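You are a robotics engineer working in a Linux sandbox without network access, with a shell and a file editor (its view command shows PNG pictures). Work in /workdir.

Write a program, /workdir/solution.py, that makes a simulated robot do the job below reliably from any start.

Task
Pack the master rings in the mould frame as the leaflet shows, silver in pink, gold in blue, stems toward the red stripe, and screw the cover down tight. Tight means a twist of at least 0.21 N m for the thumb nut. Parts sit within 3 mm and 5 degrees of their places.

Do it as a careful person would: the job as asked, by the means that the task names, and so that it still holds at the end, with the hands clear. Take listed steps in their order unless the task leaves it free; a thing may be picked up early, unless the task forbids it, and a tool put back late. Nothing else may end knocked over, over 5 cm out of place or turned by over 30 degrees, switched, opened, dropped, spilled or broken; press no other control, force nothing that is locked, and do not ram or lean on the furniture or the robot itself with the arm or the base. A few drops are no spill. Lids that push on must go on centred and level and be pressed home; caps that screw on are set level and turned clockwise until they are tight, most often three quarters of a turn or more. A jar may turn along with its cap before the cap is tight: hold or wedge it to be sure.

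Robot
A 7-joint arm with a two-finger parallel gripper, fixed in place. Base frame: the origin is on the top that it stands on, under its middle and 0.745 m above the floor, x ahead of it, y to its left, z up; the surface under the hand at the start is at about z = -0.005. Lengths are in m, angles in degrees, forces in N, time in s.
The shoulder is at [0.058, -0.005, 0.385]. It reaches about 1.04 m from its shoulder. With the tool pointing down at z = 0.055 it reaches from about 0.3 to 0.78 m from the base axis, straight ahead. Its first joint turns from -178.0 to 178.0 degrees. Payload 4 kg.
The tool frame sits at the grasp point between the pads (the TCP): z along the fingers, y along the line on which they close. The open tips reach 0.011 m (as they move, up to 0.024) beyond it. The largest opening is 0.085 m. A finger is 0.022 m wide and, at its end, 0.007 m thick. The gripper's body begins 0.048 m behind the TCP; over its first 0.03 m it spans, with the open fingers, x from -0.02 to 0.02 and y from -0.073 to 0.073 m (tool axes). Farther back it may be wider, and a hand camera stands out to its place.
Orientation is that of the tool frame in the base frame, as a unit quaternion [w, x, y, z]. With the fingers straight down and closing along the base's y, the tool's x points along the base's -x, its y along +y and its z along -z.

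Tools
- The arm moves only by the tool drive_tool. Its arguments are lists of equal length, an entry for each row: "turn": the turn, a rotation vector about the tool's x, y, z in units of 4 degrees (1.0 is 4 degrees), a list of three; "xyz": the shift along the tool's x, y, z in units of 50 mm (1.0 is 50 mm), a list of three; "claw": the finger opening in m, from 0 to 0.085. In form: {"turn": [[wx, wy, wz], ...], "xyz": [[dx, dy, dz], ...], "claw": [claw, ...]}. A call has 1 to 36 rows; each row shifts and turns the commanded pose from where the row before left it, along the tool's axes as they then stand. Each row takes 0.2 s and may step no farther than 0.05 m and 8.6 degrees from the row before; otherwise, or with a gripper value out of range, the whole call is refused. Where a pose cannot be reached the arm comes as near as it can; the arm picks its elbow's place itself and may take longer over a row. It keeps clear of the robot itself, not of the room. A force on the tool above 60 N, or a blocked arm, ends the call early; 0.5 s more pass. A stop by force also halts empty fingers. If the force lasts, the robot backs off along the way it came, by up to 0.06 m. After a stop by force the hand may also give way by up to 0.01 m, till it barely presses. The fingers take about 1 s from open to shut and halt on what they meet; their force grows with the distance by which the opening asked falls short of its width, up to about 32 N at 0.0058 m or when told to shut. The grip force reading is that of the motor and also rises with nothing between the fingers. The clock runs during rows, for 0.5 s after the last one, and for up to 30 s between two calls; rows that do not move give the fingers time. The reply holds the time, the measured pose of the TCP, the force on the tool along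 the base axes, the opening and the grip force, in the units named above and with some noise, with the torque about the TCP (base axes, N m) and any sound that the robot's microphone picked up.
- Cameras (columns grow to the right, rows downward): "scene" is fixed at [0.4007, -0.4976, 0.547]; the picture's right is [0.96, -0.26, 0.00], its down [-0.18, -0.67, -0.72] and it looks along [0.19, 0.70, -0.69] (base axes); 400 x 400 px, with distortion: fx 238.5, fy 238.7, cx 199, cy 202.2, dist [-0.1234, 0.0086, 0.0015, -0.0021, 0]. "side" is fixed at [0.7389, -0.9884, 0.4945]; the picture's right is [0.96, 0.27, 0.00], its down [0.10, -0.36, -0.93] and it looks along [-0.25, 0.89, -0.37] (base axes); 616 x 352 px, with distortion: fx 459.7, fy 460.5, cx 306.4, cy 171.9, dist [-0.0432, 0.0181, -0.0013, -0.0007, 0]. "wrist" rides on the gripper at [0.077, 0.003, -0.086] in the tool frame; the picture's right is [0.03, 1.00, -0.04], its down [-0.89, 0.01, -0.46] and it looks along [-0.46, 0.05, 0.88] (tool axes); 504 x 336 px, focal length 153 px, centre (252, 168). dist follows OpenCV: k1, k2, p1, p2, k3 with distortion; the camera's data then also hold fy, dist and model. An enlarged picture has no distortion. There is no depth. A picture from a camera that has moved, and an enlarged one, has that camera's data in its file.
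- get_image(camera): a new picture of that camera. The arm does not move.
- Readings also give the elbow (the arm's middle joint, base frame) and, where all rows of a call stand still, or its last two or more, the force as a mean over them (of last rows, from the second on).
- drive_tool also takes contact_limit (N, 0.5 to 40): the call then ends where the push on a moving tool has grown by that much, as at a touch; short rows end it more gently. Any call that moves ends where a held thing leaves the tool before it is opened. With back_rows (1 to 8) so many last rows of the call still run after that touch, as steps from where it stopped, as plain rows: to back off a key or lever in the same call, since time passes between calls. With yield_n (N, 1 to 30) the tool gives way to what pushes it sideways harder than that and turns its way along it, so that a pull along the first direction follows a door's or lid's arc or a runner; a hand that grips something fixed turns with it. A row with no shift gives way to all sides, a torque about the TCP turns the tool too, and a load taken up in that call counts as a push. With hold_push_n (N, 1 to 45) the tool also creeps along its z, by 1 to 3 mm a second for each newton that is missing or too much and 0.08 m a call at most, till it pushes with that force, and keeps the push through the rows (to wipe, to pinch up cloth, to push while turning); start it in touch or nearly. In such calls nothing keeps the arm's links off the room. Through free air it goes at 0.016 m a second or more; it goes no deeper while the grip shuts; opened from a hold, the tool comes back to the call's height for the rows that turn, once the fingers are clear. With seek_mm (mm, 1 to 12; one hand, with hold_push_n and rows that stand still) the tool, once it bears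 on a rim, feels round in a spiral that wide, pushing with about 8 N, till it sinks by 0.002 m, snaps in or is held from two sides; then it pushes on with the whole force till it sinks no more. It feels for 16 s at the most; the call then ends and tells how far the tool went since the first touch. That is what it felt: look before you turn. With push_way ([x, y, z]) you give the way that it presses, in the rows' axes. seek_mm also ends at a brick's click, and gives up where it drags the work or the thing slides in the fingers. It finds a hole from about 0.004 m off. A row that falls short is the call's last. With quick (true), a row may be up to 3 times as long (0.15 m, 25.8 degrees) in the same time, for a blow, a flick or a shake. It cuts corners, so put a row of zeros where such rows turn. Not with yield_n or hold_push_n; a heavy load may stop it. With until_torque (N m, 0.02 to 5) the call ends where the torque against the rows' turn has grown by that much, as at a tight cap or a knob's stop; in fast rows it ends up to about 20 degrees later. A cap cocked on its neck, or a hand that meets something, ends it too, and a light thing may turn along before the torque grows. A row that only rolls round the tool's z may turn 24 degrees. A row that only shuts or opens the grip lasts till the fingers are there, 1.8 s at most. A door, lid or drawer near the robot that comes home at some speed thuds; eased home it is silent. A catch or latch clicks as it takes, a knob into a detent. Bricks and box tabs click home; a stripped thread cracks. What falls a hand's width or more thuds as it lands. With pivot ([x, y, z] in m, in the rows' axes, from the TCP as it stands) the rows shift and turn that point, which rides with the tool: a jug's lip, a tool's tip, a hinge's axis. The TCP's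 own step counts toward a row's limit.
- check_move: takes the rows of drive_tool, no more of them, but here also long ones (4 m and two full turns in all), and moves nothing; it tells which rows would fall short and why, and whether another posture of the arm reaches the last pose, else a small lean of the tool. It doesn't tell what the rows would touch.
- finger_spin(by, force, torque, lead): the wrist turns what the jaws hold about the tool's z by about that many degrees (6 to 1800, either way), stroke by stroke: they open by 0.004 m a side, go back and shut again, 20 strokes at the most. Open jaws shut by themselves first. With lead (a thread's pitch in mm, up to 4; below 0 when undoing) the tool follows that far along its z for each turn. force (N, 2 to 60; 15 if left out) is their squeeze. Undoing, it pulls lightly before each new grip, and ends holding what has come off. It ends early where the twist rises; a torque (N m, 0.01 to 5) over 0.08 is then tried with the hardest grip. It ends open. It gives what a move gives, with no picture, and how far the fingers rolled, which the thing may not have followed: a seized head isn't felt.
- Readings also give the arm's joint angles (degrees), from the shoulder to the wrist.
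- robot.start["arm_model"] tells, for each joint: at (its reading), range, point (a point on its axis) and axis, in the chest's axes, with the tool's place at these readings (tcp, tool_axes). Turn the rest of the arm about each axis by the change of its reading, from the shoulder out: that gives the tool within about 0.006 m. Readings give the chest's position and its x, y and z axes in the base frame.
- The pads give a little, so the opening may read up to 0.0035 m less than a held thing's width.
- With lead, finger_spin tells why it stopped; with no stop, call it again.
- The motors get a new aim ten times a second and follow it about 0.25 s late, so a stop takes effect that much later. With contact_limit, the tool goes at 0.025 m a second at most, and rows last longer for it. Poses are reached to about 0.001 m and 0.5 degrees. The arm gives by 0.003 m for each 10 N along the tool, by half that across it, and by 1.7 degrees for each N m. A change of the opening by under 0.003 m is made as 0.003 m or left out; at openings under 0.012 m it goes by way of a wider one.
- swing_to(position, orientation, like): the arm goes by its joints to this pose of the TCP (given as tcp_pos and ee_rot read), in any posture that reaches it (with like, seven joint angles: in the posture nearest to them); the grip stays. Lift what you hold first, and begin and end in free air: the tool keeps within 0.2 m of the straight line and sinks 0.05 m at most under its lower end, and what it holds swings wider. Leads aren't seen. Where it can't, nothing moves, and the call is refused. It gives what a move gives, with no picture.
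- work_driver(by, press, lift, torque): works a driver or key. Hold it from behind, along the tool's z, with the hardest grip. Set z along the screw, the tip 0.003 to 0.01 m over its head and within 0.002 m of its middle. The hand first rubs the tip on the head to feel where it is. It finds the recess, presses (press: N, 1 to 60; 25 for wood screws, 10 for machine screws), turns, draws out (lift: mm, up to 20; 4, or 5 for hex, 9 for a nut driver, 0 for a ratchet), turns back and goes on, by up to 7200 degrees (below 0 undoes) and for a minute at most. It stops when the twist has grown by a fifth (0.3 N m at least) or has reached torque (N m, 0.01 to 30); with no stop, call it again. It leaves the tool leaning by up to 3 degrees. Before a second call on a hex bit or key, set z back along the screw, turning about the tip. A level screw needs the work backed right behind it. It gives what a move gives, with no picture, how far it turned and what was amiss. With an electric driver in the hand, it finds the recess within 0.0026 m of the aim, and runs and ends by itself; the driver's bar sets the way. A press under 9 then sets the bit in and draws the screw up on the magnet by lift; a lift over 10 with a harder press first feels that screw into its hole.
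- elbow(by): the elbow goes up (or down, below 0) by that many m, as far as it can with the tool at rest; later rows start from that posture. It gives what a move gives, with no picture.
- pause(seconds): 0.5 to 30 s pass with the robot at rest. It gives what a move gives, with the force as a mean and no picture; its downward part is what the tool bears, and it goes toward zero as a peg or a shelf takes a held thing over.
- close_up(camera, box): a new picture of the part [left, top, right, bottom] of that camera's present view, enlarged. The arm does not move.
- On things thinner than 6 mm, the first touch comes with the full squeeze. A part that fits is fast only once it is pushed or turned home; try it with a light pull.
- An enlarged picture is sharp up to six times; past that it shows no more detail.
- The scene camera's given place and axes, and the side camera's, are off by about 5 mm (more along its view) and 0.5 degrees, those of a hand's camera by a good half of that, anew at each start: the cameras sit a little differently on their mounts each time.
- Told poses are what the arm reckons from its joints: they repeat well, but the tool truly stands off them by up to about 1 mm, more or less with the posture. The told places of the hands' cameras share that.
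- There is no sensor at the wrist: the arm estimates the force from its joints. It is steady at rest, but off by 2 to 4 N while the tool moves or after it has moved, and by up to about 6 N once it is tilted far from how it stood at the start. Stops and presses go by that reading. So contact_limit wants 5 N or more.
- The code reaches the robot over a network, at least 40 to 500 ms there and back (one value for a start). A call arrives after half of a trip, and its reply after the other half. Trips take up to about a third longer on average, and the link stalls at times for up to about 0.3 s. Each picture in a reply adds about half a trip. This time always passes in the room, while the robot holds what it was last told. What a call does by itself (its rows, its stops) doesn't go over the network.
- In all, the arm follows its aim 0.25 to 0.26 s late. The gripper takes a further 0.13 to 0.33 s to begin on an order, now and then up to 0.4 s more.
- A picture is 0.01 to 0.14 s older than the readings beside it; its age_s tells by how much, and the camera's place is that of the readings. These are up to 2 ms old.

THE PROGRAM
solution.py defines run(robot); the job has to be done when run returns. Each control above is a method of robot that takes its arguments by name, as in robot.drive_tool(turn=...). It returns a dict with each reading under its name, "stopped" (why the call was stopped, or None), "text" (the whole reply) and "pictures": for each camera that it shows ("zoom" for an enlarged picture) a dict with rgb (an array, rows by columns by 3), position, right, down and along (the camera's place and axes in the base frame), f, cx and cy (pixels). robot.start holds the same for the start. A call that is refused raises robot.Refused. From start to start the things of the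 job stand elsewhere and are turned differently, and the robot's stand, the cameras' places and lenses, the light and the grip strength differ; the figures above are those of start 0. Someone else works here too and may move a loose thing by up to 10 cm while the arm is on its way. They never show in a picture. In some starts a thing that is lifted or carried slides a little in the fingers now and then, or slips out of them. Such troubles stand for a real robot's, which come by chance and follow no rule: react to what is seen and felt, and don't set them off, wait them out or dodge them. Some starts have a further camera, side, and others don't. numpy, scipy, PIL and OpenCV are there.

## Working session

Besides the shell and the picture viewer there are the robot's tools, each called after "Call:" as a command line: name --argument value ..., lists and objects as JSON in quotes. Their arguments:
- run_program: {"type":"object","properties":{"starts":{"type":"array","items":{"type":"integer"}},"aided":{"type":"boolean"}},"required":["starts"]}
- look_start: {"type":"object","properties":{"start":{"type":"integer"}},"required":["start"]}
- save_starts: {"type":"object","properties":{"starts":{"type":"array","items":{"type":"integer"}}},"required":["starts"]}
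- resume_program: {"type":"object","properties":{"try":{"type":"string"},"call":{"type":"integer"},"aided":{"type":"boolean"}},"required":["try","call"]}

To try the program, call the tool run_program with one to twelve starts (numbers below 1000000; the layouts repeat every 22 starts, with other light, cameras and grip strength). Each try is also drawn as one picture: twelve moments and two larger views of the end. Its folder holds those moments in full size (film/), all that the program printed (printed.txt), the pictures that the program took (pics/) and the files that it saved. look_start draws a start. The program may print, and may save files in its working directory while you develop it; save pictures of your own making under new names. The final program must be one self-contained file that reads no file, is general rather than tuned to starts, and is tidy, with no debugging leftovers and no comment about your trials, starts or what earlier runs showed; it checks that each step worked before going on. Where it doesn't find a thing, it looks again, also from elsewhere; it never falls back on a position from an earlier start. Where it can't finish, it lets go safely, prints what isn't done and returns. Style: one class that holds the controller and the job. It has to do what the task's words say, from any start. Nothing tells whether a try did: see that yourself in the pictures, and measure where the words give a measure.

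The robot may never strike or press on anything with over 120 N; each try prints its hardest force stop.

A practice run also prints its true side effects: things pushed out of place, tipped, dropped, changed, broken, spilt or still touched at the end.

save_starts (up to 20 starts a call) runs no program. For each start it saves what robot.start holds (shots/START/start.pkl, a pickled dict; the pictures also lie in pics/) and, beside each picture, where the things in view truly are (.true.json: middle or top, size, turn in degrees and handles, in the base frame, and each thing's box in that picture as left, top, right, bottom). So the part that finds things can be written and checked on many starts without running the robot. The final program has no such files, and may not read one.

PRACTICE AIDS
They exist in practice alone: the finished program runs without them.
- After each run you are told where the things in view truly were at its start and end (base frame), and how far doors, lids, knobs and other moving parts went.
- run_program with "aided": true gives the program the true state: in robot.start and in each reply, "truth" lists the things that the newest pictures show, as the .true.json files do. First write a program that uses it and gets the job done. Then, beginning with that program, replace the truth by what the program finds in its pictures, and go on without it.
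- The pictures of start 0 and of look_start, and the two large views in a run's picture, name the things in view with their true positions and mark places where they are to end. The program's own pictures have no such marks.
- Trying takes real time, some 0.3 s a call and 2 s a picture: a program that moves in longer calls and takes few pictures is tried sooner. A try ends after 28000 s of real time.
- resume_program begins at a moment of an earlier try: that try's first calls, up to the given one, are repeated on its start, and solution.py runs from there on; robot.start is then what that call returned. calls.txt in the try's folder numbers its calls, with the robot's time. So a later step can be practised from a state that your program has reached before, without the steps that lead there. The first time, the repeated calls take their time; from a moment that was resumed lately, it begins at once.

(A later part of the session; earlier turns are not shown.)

```bash
cd /workdir && cat src/30_motion.py src/60_finding.py
```

```text
    # -------------------------------------------------------------- motion

    def note(self, reply):
        """Takes in the readings of a reply, and returns why the call stopped, if it did."""
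        self.tool = self.shift(*reply["tcp_pos"])
        self.tool[:3, :3] = Rotation.from_quat(np.roll(reply["ee_rot"], -1)).as_matrix()
        self.joints = np.array(reply["joint angles"])
        self.gap = reply["finger_gap"]
        self.reply = reply
        if self.held and (self.gap < max(self.width / 2, self.width - 9 * MM) or not self.squeezing()):
            part, self.held, self.claw = self.held, None, max(NARROW, self.width + 5 * MM)
            part.pose, part.fallen = self.tool @ self.grip, True
            raise self.Trouble(f"the {part.kind} slipped out of the fingers")
        return reply["stopped"]

    def squeezing(self):
        return self.reply["finger_force"] > 1

    def chain(self, joints):
        """The tool's pose, and the joints' points and axes, at these joint angles."""
        pose, points, axes = np.eye(4), [], []
        for point, axis, angle in zip(self.arm.points, self.arm.axes, joints - self.arm.at):
            points.append(self.apply(pose, point))
            axes.append(pose[:3, :3] @ axis)
            hinge = self.turn(axis, angle)
            hinge[:3, 3] = point - hinge[:3, :3] @ point
            pose = pose @ hinge
        return pose @ self.arm.tool, np.array(points), np.array(axes)

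    @staticmethod
    def wrist(tool):
        """The way from the shoulder to the wrist."""
        return tool[:3, 3] - WRIST * tool[:3, 2] - SHOULDER

    def posture(self, tool):
        """Joint angles that reach a pose with the elbow up and off the mast, or None."""
        wrist = self.wrist(tool)
        span = norm(wrist)
        if not NEAREST < span < FARTHEST:
            return None
        bend = np.arccos((span ** 2 - UPPER_ARM ** 2 - FOREARM ** 2) / (2 * UPPER_ARM * FOREARM))
        lean = np.arccos(wrist[2] / span) - np.arcsin(FOREARM * np.sin(bend) / span)
        heading, lean, bend = self.bearing(wrist), np.degrees(lean), np.degrees(bend)
        hand = self.turn(Y, -lean - bend) @ self.turn(Z, -heading) @ tool
        flex, side = np.degrees(np.arccos(np.clip(hand[2, 2], -1, 1))), self.bearing(hand[:, 2])
        if abs(side) > 90:
            flex, side = -flex, self.wrap(side + 180)
        side *= min(1, abs(flex) / 30) ** 2
        roll = self.bearing((-hand[0, 0] - hand[1, 1], hand[0, 1] - hand[1, 0]))
        return self.reach(tool, np.array([heading, lean, 0, bend, -side, flex, self.wrap(side - roll)]))

    def reach(self, tool, joints, fenced=True):
        """The joint angles for a pose that lie near to the given ones, or None."""
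        ease = np.array([1, 1, 0.4, 1, 1, 1, 1])
        for iteration in range(30):
            pose, points, axes = self.chain(joints)
            way, limit = min(ELBOW_FENCE, key=lambda fence: fence[1] - points[3] @ fence[0])
            error = np.r_[tool[:3, 3] - pose[:3, 3],
                          WRIST * cv2.Rodrigues(tool[:3, :3] @ pose[:3, :3].T)[0].ravel(),
                          fenced * max(0, limit - iteration * MM - points[3] @ way)]
            if norm(error[:6]) < 0.3 * MM and error[6] < 5 * MM:
                return joints
            elbow = np.cross(axes, points[3] - points) @ way * (np.arange(7) < 3) * (error[6] > 0)
            slopes = np.column_stack([np.cross(axes, pose[:3, 3] - points), WRIST * axes, elbow]).T * ease
            step = ease * np.degrees(
                slopes.T @ np.linalg.solve(slopes @ slopes.T + 1e-5 * np.eye(7), error))
            joints = np.clip(joints + step / max(1, np.abs(step).max() / 20), *self.arm.limits)
        return None

    def blend(self, start, end, share):
        rotation = self.rotation_vector(inv(start) @ end)
        return self.shift(*(end - start)[:3, 3] * share) @ start @ self.turn(rotation, share)

    def between(self, start, end, step=0.03, degrees=6.0):
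        """The poses after start on the straight way to end."""
        distance, angle = self.difference(start, end)
        count = int(max(distance / step, angle / degrees)) + 1
        return [self.blend(start, end, (index + 1) / count) for index in range(count)]

    def follow(self, poses, **options):
        """Drives through the poses, a row each. Returns why it stopped early, if it did."""
        limits = np.multiply((0.045, 8.4), 3 if options.get("quick") else 1)
        poses = [pose for step in zip([self.tool] + poses, poses) for pose in self.between(*step, *limits)]
        for first in range(0, len(poses), 36):
            batch = poses[first:first + 36]
            steps = [inv(a) @ b for a, b in zip([self.tool] + batch, batch)]
            stopped = self.note(self.robot.drive_tool(
                turn=[(self.rotation_vector(step) / 4).tolist() for step in steps],
                xyz=[(step[:3, 3] / 0.05).tolist() for step in steps],
                claw=[self.claw] * len(steps), **options))
            if stopped:
                return stopped
        return None

    def move(self, pose, step=0.03, **options):
        return self.follow(self.between(self.tool, pose, step), **options)

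    def lift(self, height):
        self.move(self.above(self.tool, height), 8 * MM)

    def feel(self, pose, step=1.5 * MM, force=7):
        """Moves slowly, and tells whether something was touched on the way."""
        return bool(self.move(pose, step, contact_limit=force))

    def settle(self, pose, tolerance=0.2 * MM):
        """Reaches a pose exactly, unless something is in the way.

        The joints stick in small moves, so each correction repeats the same run-up.
        """
        tips, aim = self.shift(0, 0, self.tip(self.gap)), pose
        aside = self.shift(*self.turn(Z, self.bearing(self.wrist(pose)) + 45)[:3, 0] * 4 * MM)
        for attempt in range(10):
            over = self.above(aim, 5 * MM)
            detour = aside @ over @ self.turn(Z, 1.5)
            self.follow(self.between(self.tool, detour) + [detour, over, aim])
            miss = inv(self.tool @ tips) @ pose @ tips
            error = max(norm(miss[:3, 3] * (1, 1, 0.4)),
                        norm(self.rotation_vector(miss) * (0.3, 0.3, 1)) * MM)
            if error < tolerance * (1 + attempt / 10) or self.reply["ft_force"][2] > 8:
                return
            aim = self.blend(self.tool, pose, 0.6)

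    def set_claw(self, opening):
        self.claw = float(np.clip(opening, 0, OPEN))
        self.follow([self.tool] * 2)

    def swing(self, joints):
        """Goes to a posture by the joints, in short stretches."""
        start = self.joints
        count = int(np.abs((joints - start) * (1, 1, 1, 1, 0.6, 1, 0.25)).max() / 40) + 1
        for via in np.linspace(start, joints, count + 1)[1:]:
            pose = self.chain(via)[0]
            orientation = np.roll(Rotation.from_matrix(pose[:3, :3]).as_quat(), 1)
            try:
                stopped = self.note(self.robot.swing_to(
                    position=pose[:3, 3].tolist(), orientation=orientation.tolist(),
                    like=via.tolist()))
            except self.robot.Refused:
                stopped = self.move(pose)
            if stopped:
                return stopped
        return self.rest()

    def rest(self):
        """Lets the arm come to a standstill."""
        return self.note(self.robot.pause(seconds=0.5))

    # ------------------------------------------------------------- finding

    def vantage(self, part, attitudes, unlike, distance=0.2, spread=0.42):
        """A tool pose from which a part is seen well, and differently than from other poses."""
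        target, boxes, load = part.pose[:3, 3], self.scenery(), self.load()
        if attitudes is None:
            attitudes = [self.attitude(self.bearing(target - SHOULDER), tilt, roll)
                         for tilt in (-15, 0, 15, 30, 45, 60) for roll in range(-135, 136, 45)]
        others = [target - (tool @ self.mount)[:3, 3] for tool in unlike]
        rays = itertools.product((0.1, -0.2, -0.45), (0, 0.45, -0.45), (1,))
        options = []
        for attitude, ray, times in itertools.product(attitudes, rays, (1, 1.3, 1.7, 2.2)):
            sight, tool = attitude[:3, :3] @ ray / norm(ray), attitude.copy()
            tool[:3, 3] = target - sight * distance * times - attitude[:3, :3] @ self.mount[:3, 3]
            apart = [norm(sight - other / norm(other)) for other in others]
            options.append((2 * times + 8 * (1 + sight[2]) + self.difference(self.tool, tool)[1] / 150
                            + 20 * max(0, spread - min(apart, default=spread)), tool))

        def drawbacks(tool):
            strain = self.strain(tool)
            if np.isinf(strain):
                return strain
            view = self.foresee(tool)
            eye = self.eye(view)[:3, 3]
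            model = np.vstack(self.edges(part.kind, self.apply(inv(part.pose), eye) / self.unit))
            seen = self.visible(view, self.apply(part.pose, model[:, :3] * self.unit),
                                self.blockers(view, part))
            screened = self.room(np.linspace(eye, target, 30)[:-3]).min() < 0.015
            low = max(0, self.table + 0.1 - tool[2, 3])
            return (strain + 8 * (1 - seen.mean()) + 5 * screened + 500 * low
                    + 3 * self.risk(tool, self.gap, boxes, [load], 20 * MM))

        return self.cheapest(options, drawbacks, 30)

    def face(self, part, attitudes=None, unlike=(), **wishes):
        """Goes to a vantage on a part. Tells whether one could be reached."""
        for _ in range(3):
            tool = self.vantage(part, attitudes, unlike, **wishes)
            if tool is None or self.try_travel(tool):
                return tool is not None
            unlike = [*unlike, tool]
        return False

    def sight(self, part, radius):
        """Looks for a part within radius of its pose. Returns a view and a pose, or None."""
        centre, kind = part.pose[:3, 3], part.kind
        view = self.look(self.around(centre, radius + self.extent(kind)))

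        def fitted(pose, freedom, reaches, bonus):
            pose = self.fit([(view, pose)], kind, freedom, part, reaches)
            return self.likeness(view, kind, pose, part) + bonus, pose

        def ranked():
            return sorted(hits, key=lambda hit: -hit[0])

        if kind == "lying pin":
            hits = self.detect(view, kind, centre, radius, part, most=5)
            return next(((view, self.landed(view, pose, part)) for score, pose in hits if score > 0.6), None)
        hits = [fitted(part.pose, (3, 3, part.seat is None, 0, 0, 3), (6, 4, 3, 2), 0.03)]
        if hits[0][0] < 0.9:
            hits += self.detect(view, kind, centre, radius, part, most=5)
        if ranked()[0][0] < 0.9 and part.fallen:
            for (_, pose), (x, y) in itertools.product(hits[:4], LEANS):
                hits.append(fitted(pose @ self.motion((0, 0, 0, x, y, 0)), (9,) * 6,
                                   (12, 8, 6, 4, 3, 2), -0.1))
        for score, pose in ranked():
            colour = self.rubber_colour(*self.tint(view, kind, pose)) if kind in RUBBER else part.colour
            if score > 0.6 and part.colour in (None, colour) and not self.taken(part, view, pose):
                part.colour = colour
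                return view, pose
        return None

    def landed(self, view, pose, part):
        """Moves a part along its line of sight to where it rests on something."""
        eye, height = self.eye(view)[:3, 3], SIZE[part.kind][2] * self.unit
        levels = self.table + height + np.linspace(0.03, 0, 61)
        tops = eye + np.outer((levels - eye[2]) / (pose[2, 3] - eye[2]), pose[:3, 3] - eye)
        borne = self.distances(tops - height * Z, self.scenery([part])) < 0
        return self.shift(*next(iter(tops[borne]), tops[-1]) - pose[:3, 3]) @ pose

    def turns(self, kind, pose):
        """The poses in which a part has the same outline."""
        step = 15 if kind in ROUND else 360 if kind in KEYED else 180
        return [pose @ self.turn(Z, yaw) for yaw in range(0, 360, step)]

    def nearest_turn(self, kind, pose, other):
        return min(self.turns(kind, pose), key=lambda turn: self.difference(turn, other)[1])

    def off_sight(self, view, pose, part):
        """How far a part is from the line of sight to a pose."""
        eye = self.eye(view)[:3, 3]
        ray = (pose[:3, 3] - eye) / norm(pose[:3, 3] - eye)
        return norm(np.cross(part.pose[:3, 3] - eye, ray))

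    def taken(self, part, view, pose):
        """Whether what a view shows at a pose is a known twin of the part."""
        return any(other is not part and self.off_sight(view, pose, other) < 0.012
                   for other in self.every("pad" if part.kind == "upturned bed" else part.kind))

    def relocate(self, part, pose):
        """Notes a part's new pose; the parts of the mould go along with each other."""
        part.pose = pose
        for other in self.parts:
            if other.seat is not None and part.seat is not None:
                other.pose = pose @ inv(part.seat) @ other.seat

    def measure(self, part, sightings):
        """Works out a part's pose from several sightings. Tells whether they agree."""
        if part.kind == "lying pin":
            part.pose = sightings[-1][1]
            return self.off_sight(*sightings[0], part) < 6 * MM
        tilt = 9 * any(pose[2, 2] < 0.9999 for _, pose in sightings)
        freedom = (9, 9, 9 * (part.seat is None), tilt, tilt, 9)
        self.relocate(part, self.fit(sightings, part.kind, freedom, part, reaches=()))
        return all(self.off_sight(*sighting, part) < 1.8 * MM for sighting in sightings)

    def inspect(self, part, radius):
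        """Looks at a part from two sides and measures it. Tells whether it is there."""
        sightings, tools = [], [self.tool]
        while len(sightings) < 2 and len(tools) < 3 + len(sightings):
            if not self.face(part, None, tools, distance=max(0.2, 2 * (radius + self.extent(part.kind)))):
                return False
            tools.append(self.tool)
            sighting = self.sight(part, radius)
            if sighting:
                sightings.append(sighting)
                self.relocate(part, sighting[1])
                radius = 0.02
        if len(sightings) < 2 or not self.measure(part, sightings):
            return False
        if part.kind == "ring":
            part.warmth = np.mean([self.tint(view, "ring", part.pose) @ (1, -1) for view, _ in sightings])
        elif "nut" in part.kind and abs(part.pose[2, 2]) < 0.95:
            part.kind = "tumbled nut"
        elif part.kind == "tumbled nut":
            head = self.apply(part.pose, -Z * HEAD_HEIGHT * self.unit * (part.pose[2, 2] < 0))
            part.kind, part.pose = "nut", self.shift(*head)
            return self.inspect(part, radius)
        elif part.kind in ("nut", "upturned nut") and (part.fallen or not self.lies_on(part, self.base)):
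            part.kind = "nut" if self.stands_on_hub(part) else "upturned nut"
        height = SIZE[part.kind][2] * self.unit * max(0, part.pose[2, 2])
        return -3 * MM < part.pose[2, 3] - height - self.table < 0.06

    def stands_on_hub(self, nut):
        """Whether there is room for the hub under the head of a nut that lies flat."""
        hub = nut.pose[:3, 3] - Z * (SIZE["nut"][2] + HEAD_HEIGHT) / 2 * self.unit
        return hub[2] > self.table and self.distances(hub[None], self.scenery([nut]))[0] > 0

    @staticmethod
    def new_part(kind, pose):
        return SimpleNamespace(kind=kind, pose=pose, origin=pose, seat=None, fallen=False,
                               colour=None, warmth=0.0, misses=[])

    def find_base(self, views):
        """Finds the base, and measures the parts' scale and the camera's mounting on it."""
        for pose in self.candidates("base", views, self.level("base"))[:3]:
            base, sightings = self.new_part("base", pose), []
            heading = self.bearing(pose[:3, 3] - SHOULDER)
            for roll, distance in ((0, 0.42), (-120, 0.24), (-120, 0.18), (-40, 0.18), (-40, 0.3),
                                   (40, 0.18), (40, 0.18), (120, 0.18), (120, 0.24)):
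                attitudes = [self.attitude(heading, tilt, roll) for tilt in (0, 10)]
                lately = [self.tool_in(view) for view, _ in sightings[-3:]]
                if not self.face(base, attitudes, lately, distance=distance, spread=0.8):
                    continue
                view = self.look(self.around(base.pose[:3, 3], 0.125 if sightings else 0.2))
                hits = [hit for rise in (-0.035, 0, 0.035) for hit in self.detect(
                    view, "base", base.pose[:3, 3] + Z * rise * distance, 0.12)]
                score, seeming = max(hits, key=lambda hit: hit[0], default=(0, None))
                if score > 0.6:
                    if norm((seeming - base.pose)[:2, 3]) > 0.025:
                        sightings = []
                    sightings.append((view, seeming))
                    base.pose = self.above(seeming, pose[2, 3] - seeming[2, 3])
            if len(sightings) > 5 and self.calibrate(base, sightings):
                base.seat, self.base = np.eye(4), base
                self.parts.append(base)
                return
            self.unit, self.correction = MM, np.eye(4)
        raise self.Trouble("the base is not to be seen")

    def calibrate(self, base, sightings):
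        def agreed():
            return np.median([self.likeness(view, "base", base.pose) for view, _ in sightings]) > 0.6

        base.pose = self.fit(sightings, "base", (20, 20, 20, 0, 0, 9), calibrate=True)
        if not agreed():
            return False
        sightings = [(view, base.pose) for view, _ in sightings]
        felt = self.above(base.pose, self.probe(base.pose))
        base.pose = self.fit(sightings, "base", (9, 9, 0, 0, 0, 9), pose=felt, calibrate=True)
        self.table = base.pose[2, 3] - SIZE["base"][2] * self.unit
        return agreed()

    def probe(self, pose, home=False):
        """Feels for a face with the shut fingers, and returns its height over pose.

        With home, a face that stands high is pressed and rubbed in circles till it sinks in.
        """
        boxes, options = self.scenery(self.every("ring") + self.every("pad") + self.every("bed")), []
        for yaw, tilt in itertools.product(range(0, 360, 90), range(-20, 21, 4)):
            tool = pose @ self.attitude(yaw, tilt, 0) @ self.shift(0, 0, -self.tip(0))
            tool = self.above(tool, 0.011 * np.sin(np.radians(abs(tilt))))
            options.append((abs(tilt) / 2 + self.difference(self.tool, tool)[1] / 200, tool))
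        tool = self.cheapest(options, lambda tool: self.effort(self.above(tool, 4 * MM), 0, boxes, 0.05))
        if tool is None:
            raise self.Trouble("the mould is out of reach")
        self.travel(self.above(tool, 0.04))
        self.set_claw(0)
        self.feel(self.above(tool, 0.012), 5 * MM, 12)
        heights = [np.inf]
        for attempt in range(5):
            self.feel(self.above(tool, -0.012), 1 * MM, 6)
            self.rest()
            heights.append(self.tool[2, 3] - tool[2, 3])
            if heights[-1] < SEATED if home else abs(heights[-1] - heights[-2]) < 0.5 * MM:
                break
            if home and 0 < attempt < 4:
                self.follow([self.tool] * 3, hold_push_n=12, seek_mm=5)
            self.lift(4 * MM)
        self.lift(0.04)
        return heights[-1] if home else np.mean(heights[-2:])

    def gather(self, kind, poses, radius):
        """Inspects poses until no part of a kind lacks."""
        for pose in poses:
            part = self.new_part(kind, pose)
            free = kind in ROUND or not any(
                self.lies_on(part, other) for other in self.parts if other.kind not in ROUND)
            if len(self.every(kind)) < STOCK[kind] and free and self.inspect(part, radius):
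                self.parts.append(part)

    def lies_on(self, part, other, margin=0.0):
        """Whether a part's middle is within the outline of another."""
        offset = np.abs(self.apply(inv(other.pose), part.pose[:3, 3]))[:2]
        return part is not other and np.all(offset < np.multiply(SIZE[other.kind][:2], self.unit / 2) + margin)

    def every(self, kind):
        return [part for part in self.parts if part.kind.endswith(kind.split()[-1])]

    def search(self, roll):
        """Surveys the table, and inspects what may be the things that still lack."""
        sweeps, views = self.survey(roll)
        if self.base is None:
            self.heights = self.relief(sweeps)
            self.map_room(0.08)
            self.find_base(views)
            self.heights = self.relief(sweeps)
        for kind, count in STOCK.items():
            if kind != "pin" and len(self.every(kind)) < count:
                self.gather(kind, self.candidates(kind, views, self.level(kind))[:count + 3], 0.03)
        for block in self.every("block"):
            middle = self.shift(*block.pose[:2, 3], self.level("pin"))
            self.gather("pin", [middle] * 4, self.extent("block"))
            if len(self.every("pin")) < 2:
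                self.parts = [part for part in self.parts if part is not block]

    def take_stock(self):
        """Finds the base and all the parts, looking again from elsewhere for any that lack."""
        for roll in (0, 25, -25, 0):
            try:
                self.search(roll)
            except self.Trouble:
                self.lift(0.03)
            lacking = [kind for kind, count in STOCK.items() if len(self.every(kind)) < count]
            if not lacking:
                break
        else:
            raise self.Trouble("not found: " + ", ".join(lacking))
        silver, gold = sorted(self.every("ring"), key=lambda ring: ring.warmth)
        silver.colour, gold.colour = "silver", "gold"
        for part in self.every("ring") + self.every("pad"):
            x, y, height = np.divide(SIZE[part.kind], (2, 2, 1)) * self.unit
            self.rests.append(self.box(part.pose, (-x, -y, self.table - part.pose[2, 3]), (x, y, -height)))
        span = (gold.pose - silver.pose)[:2, 3]
        if norm(span) < 0.08:
            plate = self.shift(*silver.pose[:2, 3] + span / 2, self.table) @ self.turn(Z, self.bearing(span))
            self.rests.append(self.box(plate, *np.multiply(RING_REST, self.unit)))
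        self.map_room(0.03)
```

```bash
cd /workdir && cat src/80_job.py src/99_run.py; cat build.sh; cat dev/dbg.py dev/t_full.py dev/t_next.py; cat tools/resume.py
```

```text
    # ------------------------------------------------------------- the job

    def find_again(self, part):
        """Looks for a part nearby and then everywhere. Tells whether it was found."""
        def found(kind, pose, radius):
            part.kind, there = kind, False
            self.relocate(part, pose)
            try:
                there = self.inspect(part, radius)
            finally:
                if not there:
                    part.kind = known[0]
                    self.relocate(part, known[1])
            return there

        known = part.kind, part.pose
        kinds = TOPPLED.get(part.kind.split()[-1], (part.kind,)) * (part.seat is None)
        ways = [(kind, self.resting(part.pose, kind, floor)) for floor in (0, 14, 30) for kind in kinds]
        if part.fallen:
            ways = ways + [known] + [(part.kind, part.origin)] * (part.kind == "pin")
        elif found(*known, 0.02) or found(*known, 0.13):
            return True
        else:
            ways, part.fallen = [known] + ways, part.seat is None
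        trials = [(*way, radius) for radius in (0.05, 0.14) for way in ways]
        # Straight edges may pass for a standing ring, so that is tried last.
        if any(found(*trial) for trial in sorted(trials, key=lambda trial: trial[0] == "standing ring")):
            return True
        if self.held:
            self.set_aside()
        for roll in (0, 25):
            _, views = self.survey(roll)
            for kind, level in [(kind, pose[2, 3]) for kind, pose in ways[:3]]:
                poses = self.candidates(kind, views, level)[:4]
                if any(found(kind, self.above(pose, level - pose[2, 3]), 0.03) for pose in poses):
                    return True
        return False

    def fetch(self, part, seat):
        """Gets a part into the hand in a way that suits its seat."""
        if part.kind == "nut" and seat is not None and self.at_seat(part, seat, 4 * MM, 0):
            self.unscrew(part)
        for other in self.every("nut"):
            if (other.seat is None and self.lies_on(other, part, 8 * MM)
                    and other.pose[2, 3] > part.pose[2, 3] + 8 * MM and self.find_again(other)):
                self.fetch(other, None)
        for _ in range(1 if seat is None else 3):
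            hold, direct = self.choose_hold(part, seat)
            self.pick(part, hold, direct)
            if direct:
                return
            self.set_aside()
            if part.fallen and not self.find_again(part):
                break
        if seat is not None:
            raise self.Trouble(f"the {part.kind} cannot be taken the right way")

    def at_seat(self, part, seat, distance, angle):
        """Whether a part is over or in its seat, within a distance and an angle."""
        step = inv(self.nearest_turn(part.kind, self.base.pose @ seat, part.pose)) @ part.pose
        return (part.kind in STOCK and norm(step[:2, 3]) < distance
                and (part.kind in ROUND or abs(self.bearing(step[:3, 0])) < angle))

    def confirm(self, part, seat):
        """Checks that a part sits in its seat. Parts in the frame are pressed home for that."""
        if part.kind in SUNK:
            frame, goal = self.every("frame")[0], self.base.pose @ seat
            spots = (-4,) if part.kind == "ring" else (20, -20)
            heights = [self.probe(goal @ self.shift(0, y * self.unit, 0), True) for y in spots]
            sighting = self.face(frame, distance=0.17) and self.sight(frame, 0.015)
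            if not sighting:
                if self.find_again(self.base):
                    self.probe(frame.pose, True)
                raise self.Trouble("the frame is not where it was")
            view, pose = sighting
            self.relocate(frame, pose)
            part.pose = self.fit([(view, self.base.pose @ seat)], part.kind, (1, 1, 0, 0, 0, 1.5), part)
            seated = (-2 * MM < min(heights) and max(heights) < SEATED + 0.4 * MM
                      and self.likeness(view, part.kind, part.pose, part) > 0.5)
        else:
            seated = (self.inspect(part, 0.01)
                      and abs(part.pose[2, 3] - (self.base.pose @ seat)[2, 3]) < 2 * MM
                      and (self.at_seat(part, seat, 1.5 * MM, 4) or self.find_again(self.base)))
        if not seated or not self.at_seat(part, seat, 2.5 * MM, 4):
            raise self.Trouble(f"the {part.kind} does not sit in its place")
        measured = inv(self.base.pose) @ part.pose
        part.seat = measured if part.kind in SUNK else self.nearest_turn(part.kind, seat, measured)
        part.pose, part.fallen = self.base.pose @ part.seat, False

    def withdraw(self):
        """Frees the fingers of what they are not meant to hold, and lifts them."""
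        if self.held is None:
            self.set_claw(max(NARROW, self.claw, self.gap + 5 * MM * self.squeezing()))
        self.lift(np.clip(self.table + 0.12 - self.tool[2, 3], 0, 0.06))

    def install(self, part, seat):
        """Brings a part to its seat, trying again after mishaps."""
        trouble, confirmations, self.unreached = None, 0, []
        entrance = self.above(seat, NUT_TRAVEL * self.unit * (part.kind == "nut"))
        for attempt in range(ATTEMPTS):
            try:
                if attempt:
                    self.withdraw()
                    if self.held and (self.held is not part or attempt % 2 == 0):
                        self.set_aside()
                    if not (self.find_again(self.base) and (self.held or self.find_again(part))):
                        break
                leaning = part.kind == "ring" and not self.held and abs(part.pose[2, 0]) > 0.25
                if leaning and attempt % 3 == 1 and self.at_seat(part, seat, 0.01, 30):
                    self.centre(part, seat)
                    continue
                if self.held or confirmations == 2 or not self.at_seat(part, seat, 4 * MM, 8):
                    confirmations = 0
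                    if self.held is None:
                        self.fetch(part, entrance)
                    self.place(entrance)
                firm = part.kind != "nut" or self.tighten(part)
                confirmations += 1
                self.confirm(part, seat)
                if not firm:
                    self.faults.append("a nut is down but does not show the full twist")
                return
            except self.Trouble as error:
                trouble = error
        raise trouble

    def assemble(self):
        self.take_stock()
        while self.steps:
            kind, colour, position = self.steps[0]
            part = next(part for part in self.every(kind) if part.seat is None and part.colour == colour)
            seat = self.shift(*np.multiply(position, self.unit))
            if kind == "ring":
                bed = min(self.every("bed"), key=lambda bed: self.difference(bed.seat, seat)[0])
                seat = bed.seat @ self.shift(0, RECESS_Y * self.unit, 0)
            self.install(part, seat)
            self.steps.pop(0)

    def retire(self):
        """Puts down what the hand holds, and takes the hand clear."""
        for _ in range(3):
            try:
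                self.withdraw()
                if self.held is None:
                    return
                self.set_aside()
            except (self.Trouble, self.robot.Refused) as error:
                print(f"While letting go: {error}.")

    def run(self):
        try:
            self.assemble()
        except (self.Trouble, self.robot.Refused) as error:
            names = [f"{colour or ''} {kind}".strip() for kind, colour, _ in self.steps]
            self.faults += [str(error), f"not in place: {', '.join(names)}"]
        self.retire()
        print(f"Not done: {'; '.join(self.faults)}." if self.faults
              else "The mould is packed, and both nuts are tight.")

def run(robot):
    Job(robot).run()
#!/bin/bash
# usage: build.sh [dev tail]
cd /workdir
cat src/[0-8]*.py > solution.py
if [ -n "$1" ]; then cat dev/dbg.py "$1" >> solution.py; else cat src/99_run.py >> solution.py; fi
python3 -m py_compile solution.py

import pickle, time, traceback
np.set_printoptions(suppress=True, precision=2, linewidth=200)
LOG = open('log.txt', 'w')
def log(*a):
    print(*a, file=LOG, flush=True)
class Spy:
    def __init__(s, robot):
        s.r = robot; s.start = robot.start; s.Refused = robot.Refused; s.shots = []; s.states = {}; s.n = 0; s.job = None; s.truth = robot.start.get('truth')
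    def __getattr__(s, name):
        def call(**kw):
            s.states[s.n] = s.state(); s.n += 1
            who = '/'.join(f.name for f in traceback.extract_stack()[:-1] if f.name in vars(Job) and f.name not in ('run', 'follow', 'move'))
            try: r = getattr(s.r, name)(**kw)
            except s.Refused as e:
                s.n -= 1; log(f'#{s.n} {name} REFUSED {who}', e, kw.get('like') and np.round(kw['like'])); raise
            if r.get('truth'): s.truth = r['truth']
            if 'tcp_pos' in r:
                opts = {k: v for k, v in kw.items() if k not in ('turn', 'xyz', 'claw', 'position', 'orientation', 'like')}
                log(f"#{s.n} t{r['time']} {who}", len(kw.get('xyz', ())), opts or '', np.array(r['tcp_pos']) * 1e3, 'q', np.round(r['joint angles']).astype(int), 'F', r['ft_force'], 'M', r['moment'], 'gap', round(r['finger_gap'] * 1e3, 1), r['finger_force'], (r['stopped'] or '')[:70], *[l for l in r['text'].splitlines() if 'sound' in l or 'heard' in l])
            elif r.get('pictures'):
                pic = next(iter(r['pictures'].values()))
                log(f'#{s.n} shot {len(s.shots)} {who}')
                j = s.job
                s.shots.append(dict(tag='wide' if name == 'get_image' else 'zoom', who=who, T=j.tool.copy(), q=j.joints, gap=j.gap, pic=pic, truth=r.get('truth') or [],
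                    state=s.state(), n=s.n))
            return r
        return call
    def state(s):
        return pickle.dumps({k: v for k, v in vars(s.job).items() if k not in ('robot', 'reply', 'lens', 'heights', 'field', 'spectra', 'skins', 'arm', 'outskirts')})
    def dump(s):
        pickle.dump(dict(start=s.start, heights=s.job.heights, states=s.states), open('states.pkl', 'wb'))
        if s.shots:
            s.shots[0]['start'] = s.start; s.shots[0]['heights'] = s.job.heights
            pickle.dump(s.shots, open('shots.pkl', 'wb'))
def fmt(j, p): return f"{np.round(p[:3,3]*1e3,1)} {j.bearing(p[:3,0]):.1f}"
def wrapper(name, after, before=None):
    f = getattr(Job, name)
    def g(self, *a, **k):
        t = time.process_time(); b = before(self, *a, **k) if before else None; r = f(self, *a, **k)
        try: log('DBG', name, after(self, r if before is None else (r, b), *a, **k), f'cpu {time.process_time() - t:.1f}')
        except Exception as e: log('DBG', name, 'ERR', repr(e))
        return r
    setattr(Job, name, g)
NAME = {'base':'mould clamp base','frame':'double mould frame','cover':'cover plate','bed':'rubber bed','pad':'rubber pad','ring':'master ring','standing ring':'master ring','pin':'guide pin','lying pin':'guide pin','nut':'thumb nut','tumbled nut':'thumb nut','upturned nut':'thumb nut','upturned bed':'rubber bed','block':'pin block'}
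def versus(j, kind, pose, frame=None):
    h = SIZE[kind][2]
    c = j.apply(pose, np.multiply({'base': (0, 0, (STUD_HEIGHT - h) / 2), 'cover': (0, 0, (KNOB_HEIGHT - h) / 2), 'ring': (0, (11 - STEM) / 2, -3), 'standing ring': (0, (11 - STEM) / 2, -11)}.get(kind, (0, 0, -h / 2)), j.unit))
    ts = [t for t in j.robot.truth or [] if t['name'] == NAME[kind]]
    if not ts: return ''
    t = min(ts, key=lambda t: norm(t['centre'] - c)); R = (pose if frame is None else frame)[:3, :3]
    dy = 0 if kind in ROUND else j.wrap((t['yaw'] - j.bearing(pose[:3, 0])) * (1 if kind in KEYED else 2)) / (1 if kind in KEYED else 2)
    return f"TRUE {np.round((t['centre'] - c) @ R * 1e3, 1)} yaw {dy:.1f} tilt {t['tilt']}/{np.degrees(np.arccos(min(1, pose[2,2]))):.0f}"
wrapper('sight', lambda j, r, part, radius: f"{part.kind} {part.colour} r{radius:.3f} " + (f"{fmt(j, r[1])} {j.support(r[0], part.kind, r[1], part)}" if r else 'NONE ' + versus(j, part.kind, part.pose)))
wrapper('measure', lambda j, r, part, s: f"{part.kind} {fmt(j, part.pose)} {r} {versus(j, part.kind, part.pose)}")
wrapper('calibrate', lambda j, r, b, s: f"{r} unit {j.unit*1e3:.4f} table {j.table*1e3:.2f} corr {j.correction[:3,3]*1e3} {j.rotation_vector(j.correction)} {fmt(j, b.pose)}")
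wrapper('probe', lambda j, r, *a, **k: f"{r*1e3:.2f}")
wrapper('choose_hold', lambda j, r, part, seat: f"{part.kind} yaw {j.bearing(r[0].pose[:3,0]):.0f} tilt {np.degrees(np.arcsin(r[0].pose[2,0])):.0f} direct {r[1]} side {r[0].side}")
wrapper('close_in', lambda j, r, part, hover: f"{part.kind} {fmt(j, part.pose)} {versus(j, part.kind, part.pose)}")
wrapper('check_grip', lambda j, r: f"{j.held.kind} d {np.round((j.grip - r[1])[:3,3]*1e3,1)} {np.round(j.rotation_vector(j.grip @ inv(r[1])),1)} {versus(j, j.held.kind, j.tool @ j.grip, j.tool)}", lambda j: j.grip.copy())
wrapper('place', lambda j, r, seat: f"{r[1].kind} done", lambda j, seat: j.held)
wrapper('confirm', lambda j, r, part, seat: f"{part.kind} {np.round((part.seat - seat)[:3,3]*1e3,1)} {versus(j, part.kind, j.base.pose @ seat)}")
wrapper('stroke', lambda j, r, nut, holds, sense=1, test=False: f"{len(holds)} test {test} {r} left {j.thread_left(nut)*1e3:.2f}")
wrapper('find_again', lambda j, r, part: f"{part.kind} {r} {fmt(j, part.pose)}")
def _trouble(self, *a):
    Exception.__init__(self, *a); log('DBG TROUBLE', *a, '/'.join(f.name for f in traceback.extract_stack()[:-1] if f.name in vars(Job)))
Job.Trouble.__init__ = _trouble
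def resumed(robot, blob):
    import zlib, base64
    d = pickle.loads(zlib.decompress(base64.b64decode(blob)))
    spy = Spy(robot); spy.start = d['start']; spy.n = d['n']; j = spy.job = Job(spy)
    vars(j).update(pickle.loads(d['state'])); j.heights = d['heights']; j.map_room(0.03)
    if 'tcp_pos' in robot.start: j.note(robot.start)
    else: j.rest()
    return spy, j
def guarded(spy, j, body):
    t0 = time.time()
    try: body(j)
    except Exception as e:
        log(traceback.format_exc()); print('FAILED', repr(e))
    finally:
        spy.dump(); print('real', round(time.time() - t0), 'cpu', round(time.process_time()), 'MB', __import__('resource').getrusage(0).ru_maxrss // 1024)
def truth(j, *kinds):
    j.look(); b = inv(j.base.pose)
    for t in j.robot.truth:
        if t['name'] in [NAME[k] for k in kinds]:
            print('  ', t['name'][-5:], np.round(j.apply(b, t['centre']) * 1e3, 1), round(j.wrap(t['yaw'] - j.bearing(j.base.pose[:3, 0]))), t['tilt'], end='')
    print(' | z', round(j.tool[2, 3] * 1e3, 1), 'gap', j.gap, j.reply['ft_force'])
def where(j, ring, seat, note=''):
    """true ring centre relative to its seat"""
    j.look(); g = inv(j.base.pose @ seat)
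    ts = [t for t in j.robot.truth if t['name'] == 'master ring']
    if not ts: print(note, 'unseen'); return None
    t = ts[-1 if ring.colour == 'gold' else 0]
    p = j.shift(*t['centre']) @ j.turn(Z, t['yaw'] + 180 * (t['tilt'] > 90)) @ j.shift(0, (STEM - 11) / 2 * j.unit, 3 * j.unit)
    print(note, np.round((g @ p)[:3, 3] * 1e3, 1), round(j.bearing((g @ p)[:3, 0])), 'tilt', t['tilt'])
    return p
def run(robot):
    spy = Spy(robot); j = spy.job = Job(spy)
    guarded(spy, j, Job.run)
def body(j):
    """finish the step under way, and a few more"""
    j.unreached = []
    Job.take_stock = lambda self: None
    j.steps = j.steps[:STEPS_MORE]
    j.run()
# usage: resume.py try call body.py   (body.py defines body(j))
import sys,pickle,zlib,base64,os,subprocess,re,numpy as np
t,n,body=sys.argv[1],int(sys.argv[2]),sys.argv[3]; d='/workdir/runs/'+t
if os.path.exists(d+'/states.pkl'):
    P=pickle.load(open(d+'/states.pkl','rb')); start,H,state=P['start'],P['heights'],P['states'][n]
else:
    S=pickle.load(open(d+'/shots.pkl','rb')); start,H=S[0]['start'],S[0]['heights']
    k=max(int(m[2]) for m in re.finditer(r'#(\d+) shot (\d+)',open(d+'/log.txt').read()) if int(m[1])<=n); state=S[k]['state']
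start=dict(start); w=dict(start['pictures']['wrist']); w['rgb']=np.zeros_like(w['rgb']); start['pictures']={'wrist':w}
blob=base64.b64encode(zlib.compress(pickle.dumps(dict(start=start,heights=H,state=state,n=n)))).decode()
open('/workdir/tmp/tail.py','w').write(open(body).read()+f"\nBLOB = '{blob}'\ndef run(robot):\n    guarded(*resumed(robot, BLOB), body)\n")
subprocess.run(['/workdir/build.sh','tmp/tail.py'])
```

```bash
cd /workdir && cat tools/tw.py; ls runs/066_start93; grep -n "stroke" runs/066_start93/log.txt | grep DBG | awk '{$1="";print}' | cut -c1-60 | head -80
```

```text
import sys,re
for run in sys.argv[1:]:
    print('==',run); cur=[]; n=0
    for l in open(f'/workdir/runs/{run}/log.txt'):
        m=re.search(r'stroke(/twists)? (\d+) (\{.until[^}]*\})? *\[([^]]*)\].* F \[([^]]*)\] M \[([^]]*)\] gap ([\d.]+) ([\d.]+) ?(.*)',l)
        if m and (m[1] or m[3]):
            mz=float(m[6].split(',')[2]); cur.append(f'{mz*100:.0f}' if m[1] else f"[{m[9][8:18]} {mz:.2f} g{m[7]}]"); last=m
        if 'DBG stroke' in l:
            w=l.split()
            if w[4]=='True' or w[5]=='True' or float(w[7])<.1: print(f'({n})'*(n>0),' '.join(cur),w[5][0],w[7],('F'+last[5]+' g'+last[7])*(w[4]=='True'),end='\n' if w[4]=='True' else ' | '); n=0
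            else: n+=1
            cur=[]
        if 'DBG confirm nut' in l or ('TROUBLE' in l and 'nut' in l): print(l[4:60].strip())
calls.txt
film
film.png
log.txt
pics
printed.txt
shots.pkl
solution.py
states.pkl
 stroke 33 test False False left 8.36 cpu 0.0
 stroke 33 test False False left 7.47 cpu 0.0
 stroke 33 test False False left 6.59 cpu 0.0
 stroke 33 test False False left 5.70 cpu 0.0
 stroke 33 test False False left 4.81 cpu 0.0
 stroke 33 test False False left 3.92 cpu 0.0
 stroke 33 test False False left 3.03 cpu 0.0
 stroke 33 test False False left 2.15 cpu 0.0
 stroke 33 test False False left 1.26 cpu 0.0
 stroke 33 test False False left 0.37 cpu 0.0
 stroke 33 test False False left 0.00 cpu 0.0
 stroke 33 test True False left 0.00 cpu 0.1
 stroke 33 test False False left 0.00 cpu 0.0
 stroke 33 test True False left 0.00 cpu 0.1
 stroke 33 test False True left 0.00 cpu 0.0
 stroke 33 test True False left 0.00 cpu 0.1
 stroke 33 test False False left 0.00 cpu 0.0
 stroke 33 test True False left 0.00 cpu 0.1
 stroke 33 test False False left 0.00 cpu 0.0
 stroke 33 test True True left 0.00 cpu 0.1
 stroke 33 test False False left 0.00 cpu 0.0
 stroke 33 test True False left 0.00 cpu 0.1
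 stroke 33 test False False left 0.00 cpu 0.0
 stroke 33 test True False left 0.00 cpu 0.1
 stroke 33 test False False left 0.00 cpu 0.0
 stroke 33 test True False left 0.00 cpu 0.1
 stroke 33 test False False left 0.00 cpu 0.0
 stroke 33 test True False left 0.00 cpu 0.1
 stroke 33 test False True left 0.00 cpu 0.0
 stroke 33 test True True left 0.00 cpu 0.1
 stroke 33 test False True left 0.00 cpu 0.0
 stroke 33 test True True left 0.00 cpu 0.1
 stroke 33 test False False left 8.44 cpu 0.0
 stroke 33 test False False left 7.55 cpu 0.0
 stroke 33 test False False left 6.66 cpu 0.0
 stroke 33 test False False left 5.78 cpu 0.0
 stroke 33 test False False left 4.89 cpu 0.0
 stroke 33 test False False left 4.00 cpu 0.0
 stroke 33 test False False left 3.11 cpu 0.0
 stroke 33 test False False left 2.22 cpu 0.0
 stroke 33 test False False left 1.34 cpu 0.0
 stroke 33 test False False left 0.45 cpu 0.0
 stroke 33 test False True left 0.00 cpu 0.0
 stroke 33 test True True left 0.00 cpu 0.1
 stroke 33 test False True left 0.00 cpu 0.0
 stroke 33 test True True left 0.00 cpu 0.1
```

```bash
cd /workdir && n=$(grep -n "left 0.37" runs/066_start93/log.txt | head -1 | cut -d: -f1); sed -n "$((n-4)),$((n+75))p" runs/066_start93/log.txt | sed -e 's/assemble\/install\/tighten\///' -e 's/ q \[[^]]*\]//' | cut -c1-210
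```

```text
#1203 t2001.6 stroke/set_claw 2  [ 267.2 -168.    63.8] F [-9.2, -0.8, 0.8] M [0.06, 0.34, -0.03] gap 27.3 39.2 
#1204 t2010.3 stroke 32 {'until_torque': 0.42} [ 265.9 -169.4   62.9] F [-13.4, -0.7, 0.9] M [-0.15, 0.5, 0.13] gap 27.3 38.9 
#1205 t2012.2 stroke/set_claw 2  [ 265.8 -169.3   62.9] F [2.3, 2.1, -2.3] M [-0.26, 0.39, 0.11] gap 35.6 0.0 
#1206 t2016.4 stroke 18 {'quick': True} [ 271.6 -167.2   61.8] F [-6.0, 3.5, 1.1] M [-0.25, 0.28, -0.08] gap 36.4 3.1 
DBG stroke 33 test False False left 0.37 cpu 0.0
#1207 t2017.9 stroke/set_claw 2  [ 267.3 -167.5   62.3] F [-8.7, 0.4, -0.2] M [0.15, 0.78, -0.09] gap 27.6 39.3 
#1208 t2028.8 stroke 33 {'until_torque': 0.42} [ 267.9 -169.6   61.6] F [-14.7, -0.8, -1.1] M [-0.16, 0.33, 0.06] gap 27.3 38.8 
#1209 t2030.7 stroke/set_claw 2  [ 267.9 -169.6   61.5] F [0.6, 0.3, -1.3] M [0.05, 0.28, 0.07] gap 35.6 0.1 
#1210 t2035.2 stroke 18 {'quick': True} [ 273.8 -168.9   62.5] F [-2.6, -1.9, -0.4] M [0.35, 0.27, 0.14] gap 35.9 1.6 
DBG stroke 33 test False False left 0.00 cpu 0.0
#1211 t2036.1 stroke/twists 1  [ 269.4 -168.6   62.4] F [1.2, 2.4, -2.8] M [-0.18, 0.41, 0.04] gap 35.6 0.1 
#1212 t2037.1 stroke/twists 1  [ 267.5 -168.9   61.6] F [1.9, -0.3, -1.9] M [0.05, 0.38, 0.11] gap 35.6 0.0 
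#1213 t2038.0 stroke/twists 1  [ 267.4 -168.5   61.4] F [1.6, 0.5, -1.0] M [-0.03, 0.38, 0.17] gap 35.6 0.1 
#1214 t2038.9 stroke/twists 1  [ 266.7 -169.2   62. ] F [1.2, 0.5, -1.5] M [0.04, 0.41, 0.14] gap 35.6 0.0 
#1215 t2039.9 stroke/twists 1  [ 268.3 -169.1   62.1] F [1.0, 2.2, -1.0] M [-0.22, 0.33, 0.1] gap 35.6 0.0 
#1216 t2040.7 stroke/twists 1  [ 266.8 -168.4   62.1] F [0.4, 0.2, -1.2] M [0.11, 0.21, 0.02] gap 35.6 0.1 
#1217 t2042.4 stroke/set_claw 2  [ 269.7 -169.1   62.6] F [2.7, 0.7, -1.5] M [-0.17, -0.1, 0.1] gap 28.3 38.9 
#1218 t2043.3 stroke/twists 1  [ 269.7 -169.1   62.6] F [8.4, 1.7, 0.1] M [0.04, 0.25, 0.06] gap 28.3 38.6 
#1219 t2044.1 stroke/twists 1  [ 269.7 -169.    62.5] F [11.2, 2.1, 1.5] M [-0.18, -0.11, 0.07] gap 28.3 38.8 
#1220 t2045.0 stroke/twists 1  [ 269.7 -169.    62.5] F [15.0, 1.2, 1.7] M [-0.02, 0.1, 0.08] gap 28.3 38.5 
#1221 t2045.8 stroke/twists 1  [ 269.6 -169.1   62.5] F [16.5, 3.6, 3.5] M [-0.34, -0.23, 0.07] gap 28.3 38.7 
#1222 t2046.7 stroke/twists 1  [ 269.6 -169.1   62.5] F [19.9, 2.8, 6.0] M [-0.1, -0.13, -0.02] gap 28.3 39.2 
#1223 t2047.6 stroke/twists 1  [ 269.4 -169.1   62.5] F [22.6, 0.9, 5.7] M [0.05, -0.03, -0.05] gap 28.3 38.5 
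#1224 t2048.4 stroke/twists 1  [ 260.8 -167.4   62.2] F [13.8, 3.4, 8.7] M [-0.1, -0.08, 0.15] gap 28.3 39.1 
#1225 t2049.3 stroke/twists 1  [ 260.8 -167.6   62.1] F [6.5, 3.9, 10.6] M [-0.23, 0.29, 0.1] gap 28.3 38.9 
#1226 t2050.2 stroke/twists 1  [ 260.9 -167.7   61.9] F [-2.2, 5.5, 14.9] M [-0.28, 0.41, 0.15] gap 28.3 38.9 
#1227 t2051.0 stroke/twists 1  [ 260.8 -167.6   61.8] F [-12.5, 5.5, 15.9] M [-0.08, 0.48, 0.15] gap 28.3 39.3 
#1228 t2051.9 stroke/twists 1  [ 261.1 -167.6   61.5] F [-21.6, 4.3, 16.0] M [-0.18, 0.58, 0.06] gap 28.3 38.9 
#1229 t2052.8 stroke/twists 1  [ 274.8 -172.6   60.5] F [-12.2, 2.9, 9.1] M [-0.53, 0.49, 0.01] gap 28.3 38.5 
#1230 t2054.6 stroke/set_claw 2  [ 274.7 -172.5   60.5] F [-1.2, 2.8, -0.7] M [-0.4, -0.04, 0.04] gap 35.1 0.0 
#1231 t2056.3 stroke 5 {'quick': True} [ 275.9 -169.5   59.4] F [1.3, 1.3, -2.5] M [-0.27, 0.21, -0.04] gap 35.1 0.0 
DBG stroke 33 test True False left 0.00 cpu 0.1
#1232 t2057.9 stroke/set_claw 2  [ 273.9 -169.2   59.2] F [0.4, 0.3, 0.2] M [-0.09, 0.54, 0.01] gap 27.3 38.8 
#1233 t2065.8 stroke 32 {'until_torque': 0.42} [ 266.3 -169.2   58.5] F [-4.2, -1.9, -9.6] M [0.14, 0.36, -0.12] gap 27.3 39.0 
#1234 t2068.1 stroke/set_claw 2  [ 266.3 -169.2   58.5] F [1.5, -1.2, -1.7] M [0.3, 0.34, -0.14] gap 35.1 0.0 
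#1235 t2072.4 stroke 18 {'quick': True} [ 270.7 -169.4   65.3] F [0.4, 0.4, -1.6] M [-0.13, 0.3, 0.05] gap 35.1 0.1 
DBG stroke 33 test False False left 0.00 cpu 0.0
#1236 t2073.2 stroke/twists 1  [ 267.3 -168.6   61.5] F [0.3, 0.6, 0.6] M [-0.07, 0.16, 0.13] gap 35.1 0.1 
#1237 t2074.1 stroke/twists 1  [ 267.7 -168.9   61.7] F [1.4, 0.8, -0.5] M [-0.05, 0.37, 0.08] gap 35.1 0.1 
#1238 t2075.0 stroke/twists 1  [ 266.8 -168.7   62.1] F [1.8, 1.9, -1.5] M [-0.16, 0.31, 0.02] gap 35.1 0.0 
#1239 t2075.8 stroke/twists 1  [ 267.2 -168.2   61.9] F [0.4, 0.5, -1.3] M [-0.05, 0.13, 0.09] gap 35.1 0.1 
#1240 t2076.8 stroke/twists 1  [ 267.6 -168.9   61.8] F [2.0, 0.0, -1.9] M [0.05, 0.32, 0.16] gap 35.1 0.1 
#1241 t2077.7 stroke/twists 1  [ 267.3 -168.8   61.7] F [0.1, 1.2, -0.8] M [-0.04, 0.08, 0.02] gap 35.1 0.2 
#1242 t2079.3 stroke/set_claw 2  [ 269.6 -169.3   61.8] F [3.1, 0.3, -1.9] M [0.13, -0.05, 0.04] gap 28.1 39.5 
#1243 t2080.3 stroke/twists 1  [ 269.6 -169.2   61.8] F [6.0, 3.0, 0.0] M [-0.26, -0.13, -0.02] gap 28.1 39.3 
#1244 t2081.2 stroke/twists 1  [ 269.6 -169.2   61.8] F [8.6, 3.0, -1.9] M [-0.16, -0.48, -0.03] gap 28.1 39.2 
#1245 t2082.0 stroke/twists 1  [ 269.6 -169.1   61.8] F [14.4, 1.2, -1.3] M [-0.05, -0.03, 0.05] gap 28.1 38.8 
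#1246 t2082.9 stroke/twists 1  [ 264.2 -167.6   62.4] F [9.6, 1.6, -0.8] M [0.07, 0.09, 0.01] gap 28.1 38.7 
#1247 t2083.8 stroke/twists 1  [ 264.2 -167.6   62.4] F [7.1, 4.1, -1.6] M [0.1, 0.38, 0.04] gap 28.1 39.2 
#1248 t2084.6 stroke/twists 1  [ 264.2 -167.6   62.4] F [1.0, 4.9, 2.5] M [0.04, 0.13, 0.07] gap 28.1 38.8 
#1249 t2085.5 stroke/twists 1  [ 264.2 -167.7   62.3] F [-2.1, 6.2, 3.9] M [0.24, 0.5, 0.13] gap 28.1 38.6 
#1250 t2086.4 stroke/twists 1  [ 264.2 -167.6   62.3] F [-5.3, 9.5, 5.5] M [0.06, 0.71, 0.17] gap 28.1 38.9 
#1251 t2087.3 stroke/twists 1  [ 264.1 -167.7   62.3] F [-10.7, 7.6, 9.6] M [0.33, 0.73, 0.09] gap 28.1 38.9 
#1252 t2088.2 stroke/twists 1  [ 264.1 -167.6   62.2] F [-15.1, 9.1, 9.7] M [0.33, 0.86, 0.03] gap 28.1 39.4 
#1253 t2089.0 stroke/twists 1  [ 273.1 -174.8   61.4] F [-12.2, -0.1, 5.4] M [-0.29, 0.33, -0.09] gap 27.6 38.9 
#1254 t2089.9 stroke/twists 1  [ 273.1 -174.6   61.3] F [-5.1, -9.2, 2.1] M [-0.23, 0.2, 0.05] gap 27.6 38.8 
#1255 t2091.8 stroke/set_claw 2  [ 273.1 -174.6   61.3] F [-0.9, 1.1, -1.0] M [-0.21, 0.04, 0.05] gap 35.6 0.1 
#1256 t2093.4 stroke 5 {'quick': True} [ 269.7 -163.5   60.6] F [0.1, -0.5, -1.8] M [0.17, 0.15, 0.0] gap 35.6 0.1 
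DBG stroke 33 test True False left 0.00 cpu 0.1
#1257 t2094.9 stroke/set_claw 2  [ 272.7 -163.5   60.9] F [2.3, 1.7, -0.8] M [0.08, -0.03, 0.13] gap 28.1 38.5 
#1258 t2099.9 stroke 33 {'until_torque': 0.42} [ 267.4 -173.4   62.5] F [-1.2, -0.4, -1.6] M [0.07, -0.19, 0.01] gap 0.0 31.0 stopped in row 19: the held thing left the tool; the commanded pose is
#1259 t2101.6 stroke/set_claw 2  [ 267.4 -173.4   62.4] F [-0.9, -0.1, -1.2] M [0.04, -0.13, 0.0] gap 34.8 0.1 
#1260 t2104.3 stroke 10 {'quick': True} [ 268.2 -169.3   62.9] F [2.8, 1.1, 2.1] M [-0.09, 0.34, -0.86] gap 34.8 0.1 
DBG stroke 33 test False True left 0.00 cpu 0.0
#1261 t2105.2 stroke/twists 1  [ 268.1 -169.    62.9] F [3.1, 1.1, 4.4] M [-0.15, 0.1, -0.5] gap 34.8 0.0 
#1262 t2106.0 stroke/twists 1  [ 265.3 -167.5   59.6] F [2.0, -0.1, 0.7] M [0.05, 0.42, -0.03] gap 34.8 0.1 
#1263 t2106.9 stroke/twists 1  [ 267.6 -169.1   62.2] F [1.4, 0.3, 0.6] M [-0.14, 0.2, -0.1] gap 34.8 0.0 
#1264 t2107.7 stroke/twists 1  [ 267.9 -168.9   62.1] F [0.9, 1.2, -1.9] M [-0.15, 0.14, -0.05] gap 34.8 0.1 
#1265 t2108.6 stroke/twists 1  [ 267.3 -168.6   61.7] F [2.5, 1.5, -0.8] M [-0.14, 0.41, -0.02] gap 34.8 0.1 
#1266 t2109.5 stroke/twists 1  [ 267.4 -168.8   61.7] F [1.4, 1.3, -1.6] M [-0.1, 0.25, -0.03] gap 34.8 0.0 
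#1267 t2111.1 stroke/set_claw 2  [ 267.4 -168.8   61.7] F [1.4, 1.3, -1.6] M [-0.09, 0.23, -0.03] gap 0.0 31.3 
#1268 t2112.0 stroke/twists 1  [ 267.1 -168.7   62.2] F [-0.2, 0.0, -1.4] M [0.06, 0.06, 0.01] gap 0.0 31.3 
#1269 t2112.9 stroke/twists 1  [ 267.1 -168.8   62. ] F [-0.9, 1.5, -0.8] M [-0.23, -0.1, -0.02] gap 0.0 31.7 
#1270 t2113.8 stroke/twists 1  [ 267.9 -169.4   61.9] F [0.9, 1.6, -1.1] M [-0.24, 0.23, -0.01] gap 0.0 31.3 
#1271 t2114.6 stroke/twists 1  [ 267.5 -168.6   61.5] F [0.7, -1.5, -1.5] M [0.21, 0.24, 0.05] gap 0.0 31.6 
#1272 t2115.5 stroke/twists 1  [ 267.3 -168.3   61.4] F [1.5, -0.3, -0.9] M [-0.03, 0.36, 0.01] gap 0.0 30.8 
#1273 t2116.4 stroke/twists 1  [ 267.2 -169.5   62.8] F [1.8, 0.0, 0.0] M [-0.04, 0.4, -0.07] gap 0.0 31.4 
#1274 t2117.2 stroke/twists 1  [ 267.6 -168.    61.5] F [0.8, -0.8, -1.9] M [0.05, 0.23, -0.04] gap 0.0 31.7 
#1275 t2118.1 stroke/twists 1  [ 267.5 -169.6   62.2] F [0.1, 0.3, -1.9] M [-0.06, 0.15, -0.04] gap 0.0 31.1 
#1276 t2118.9 stroke/twists 1  [ 267.1 -168.    62. ] F [0.4, 0.1, 0.5] M [0.07, 0.09, -0.11] gap 0.0 32.2 
```

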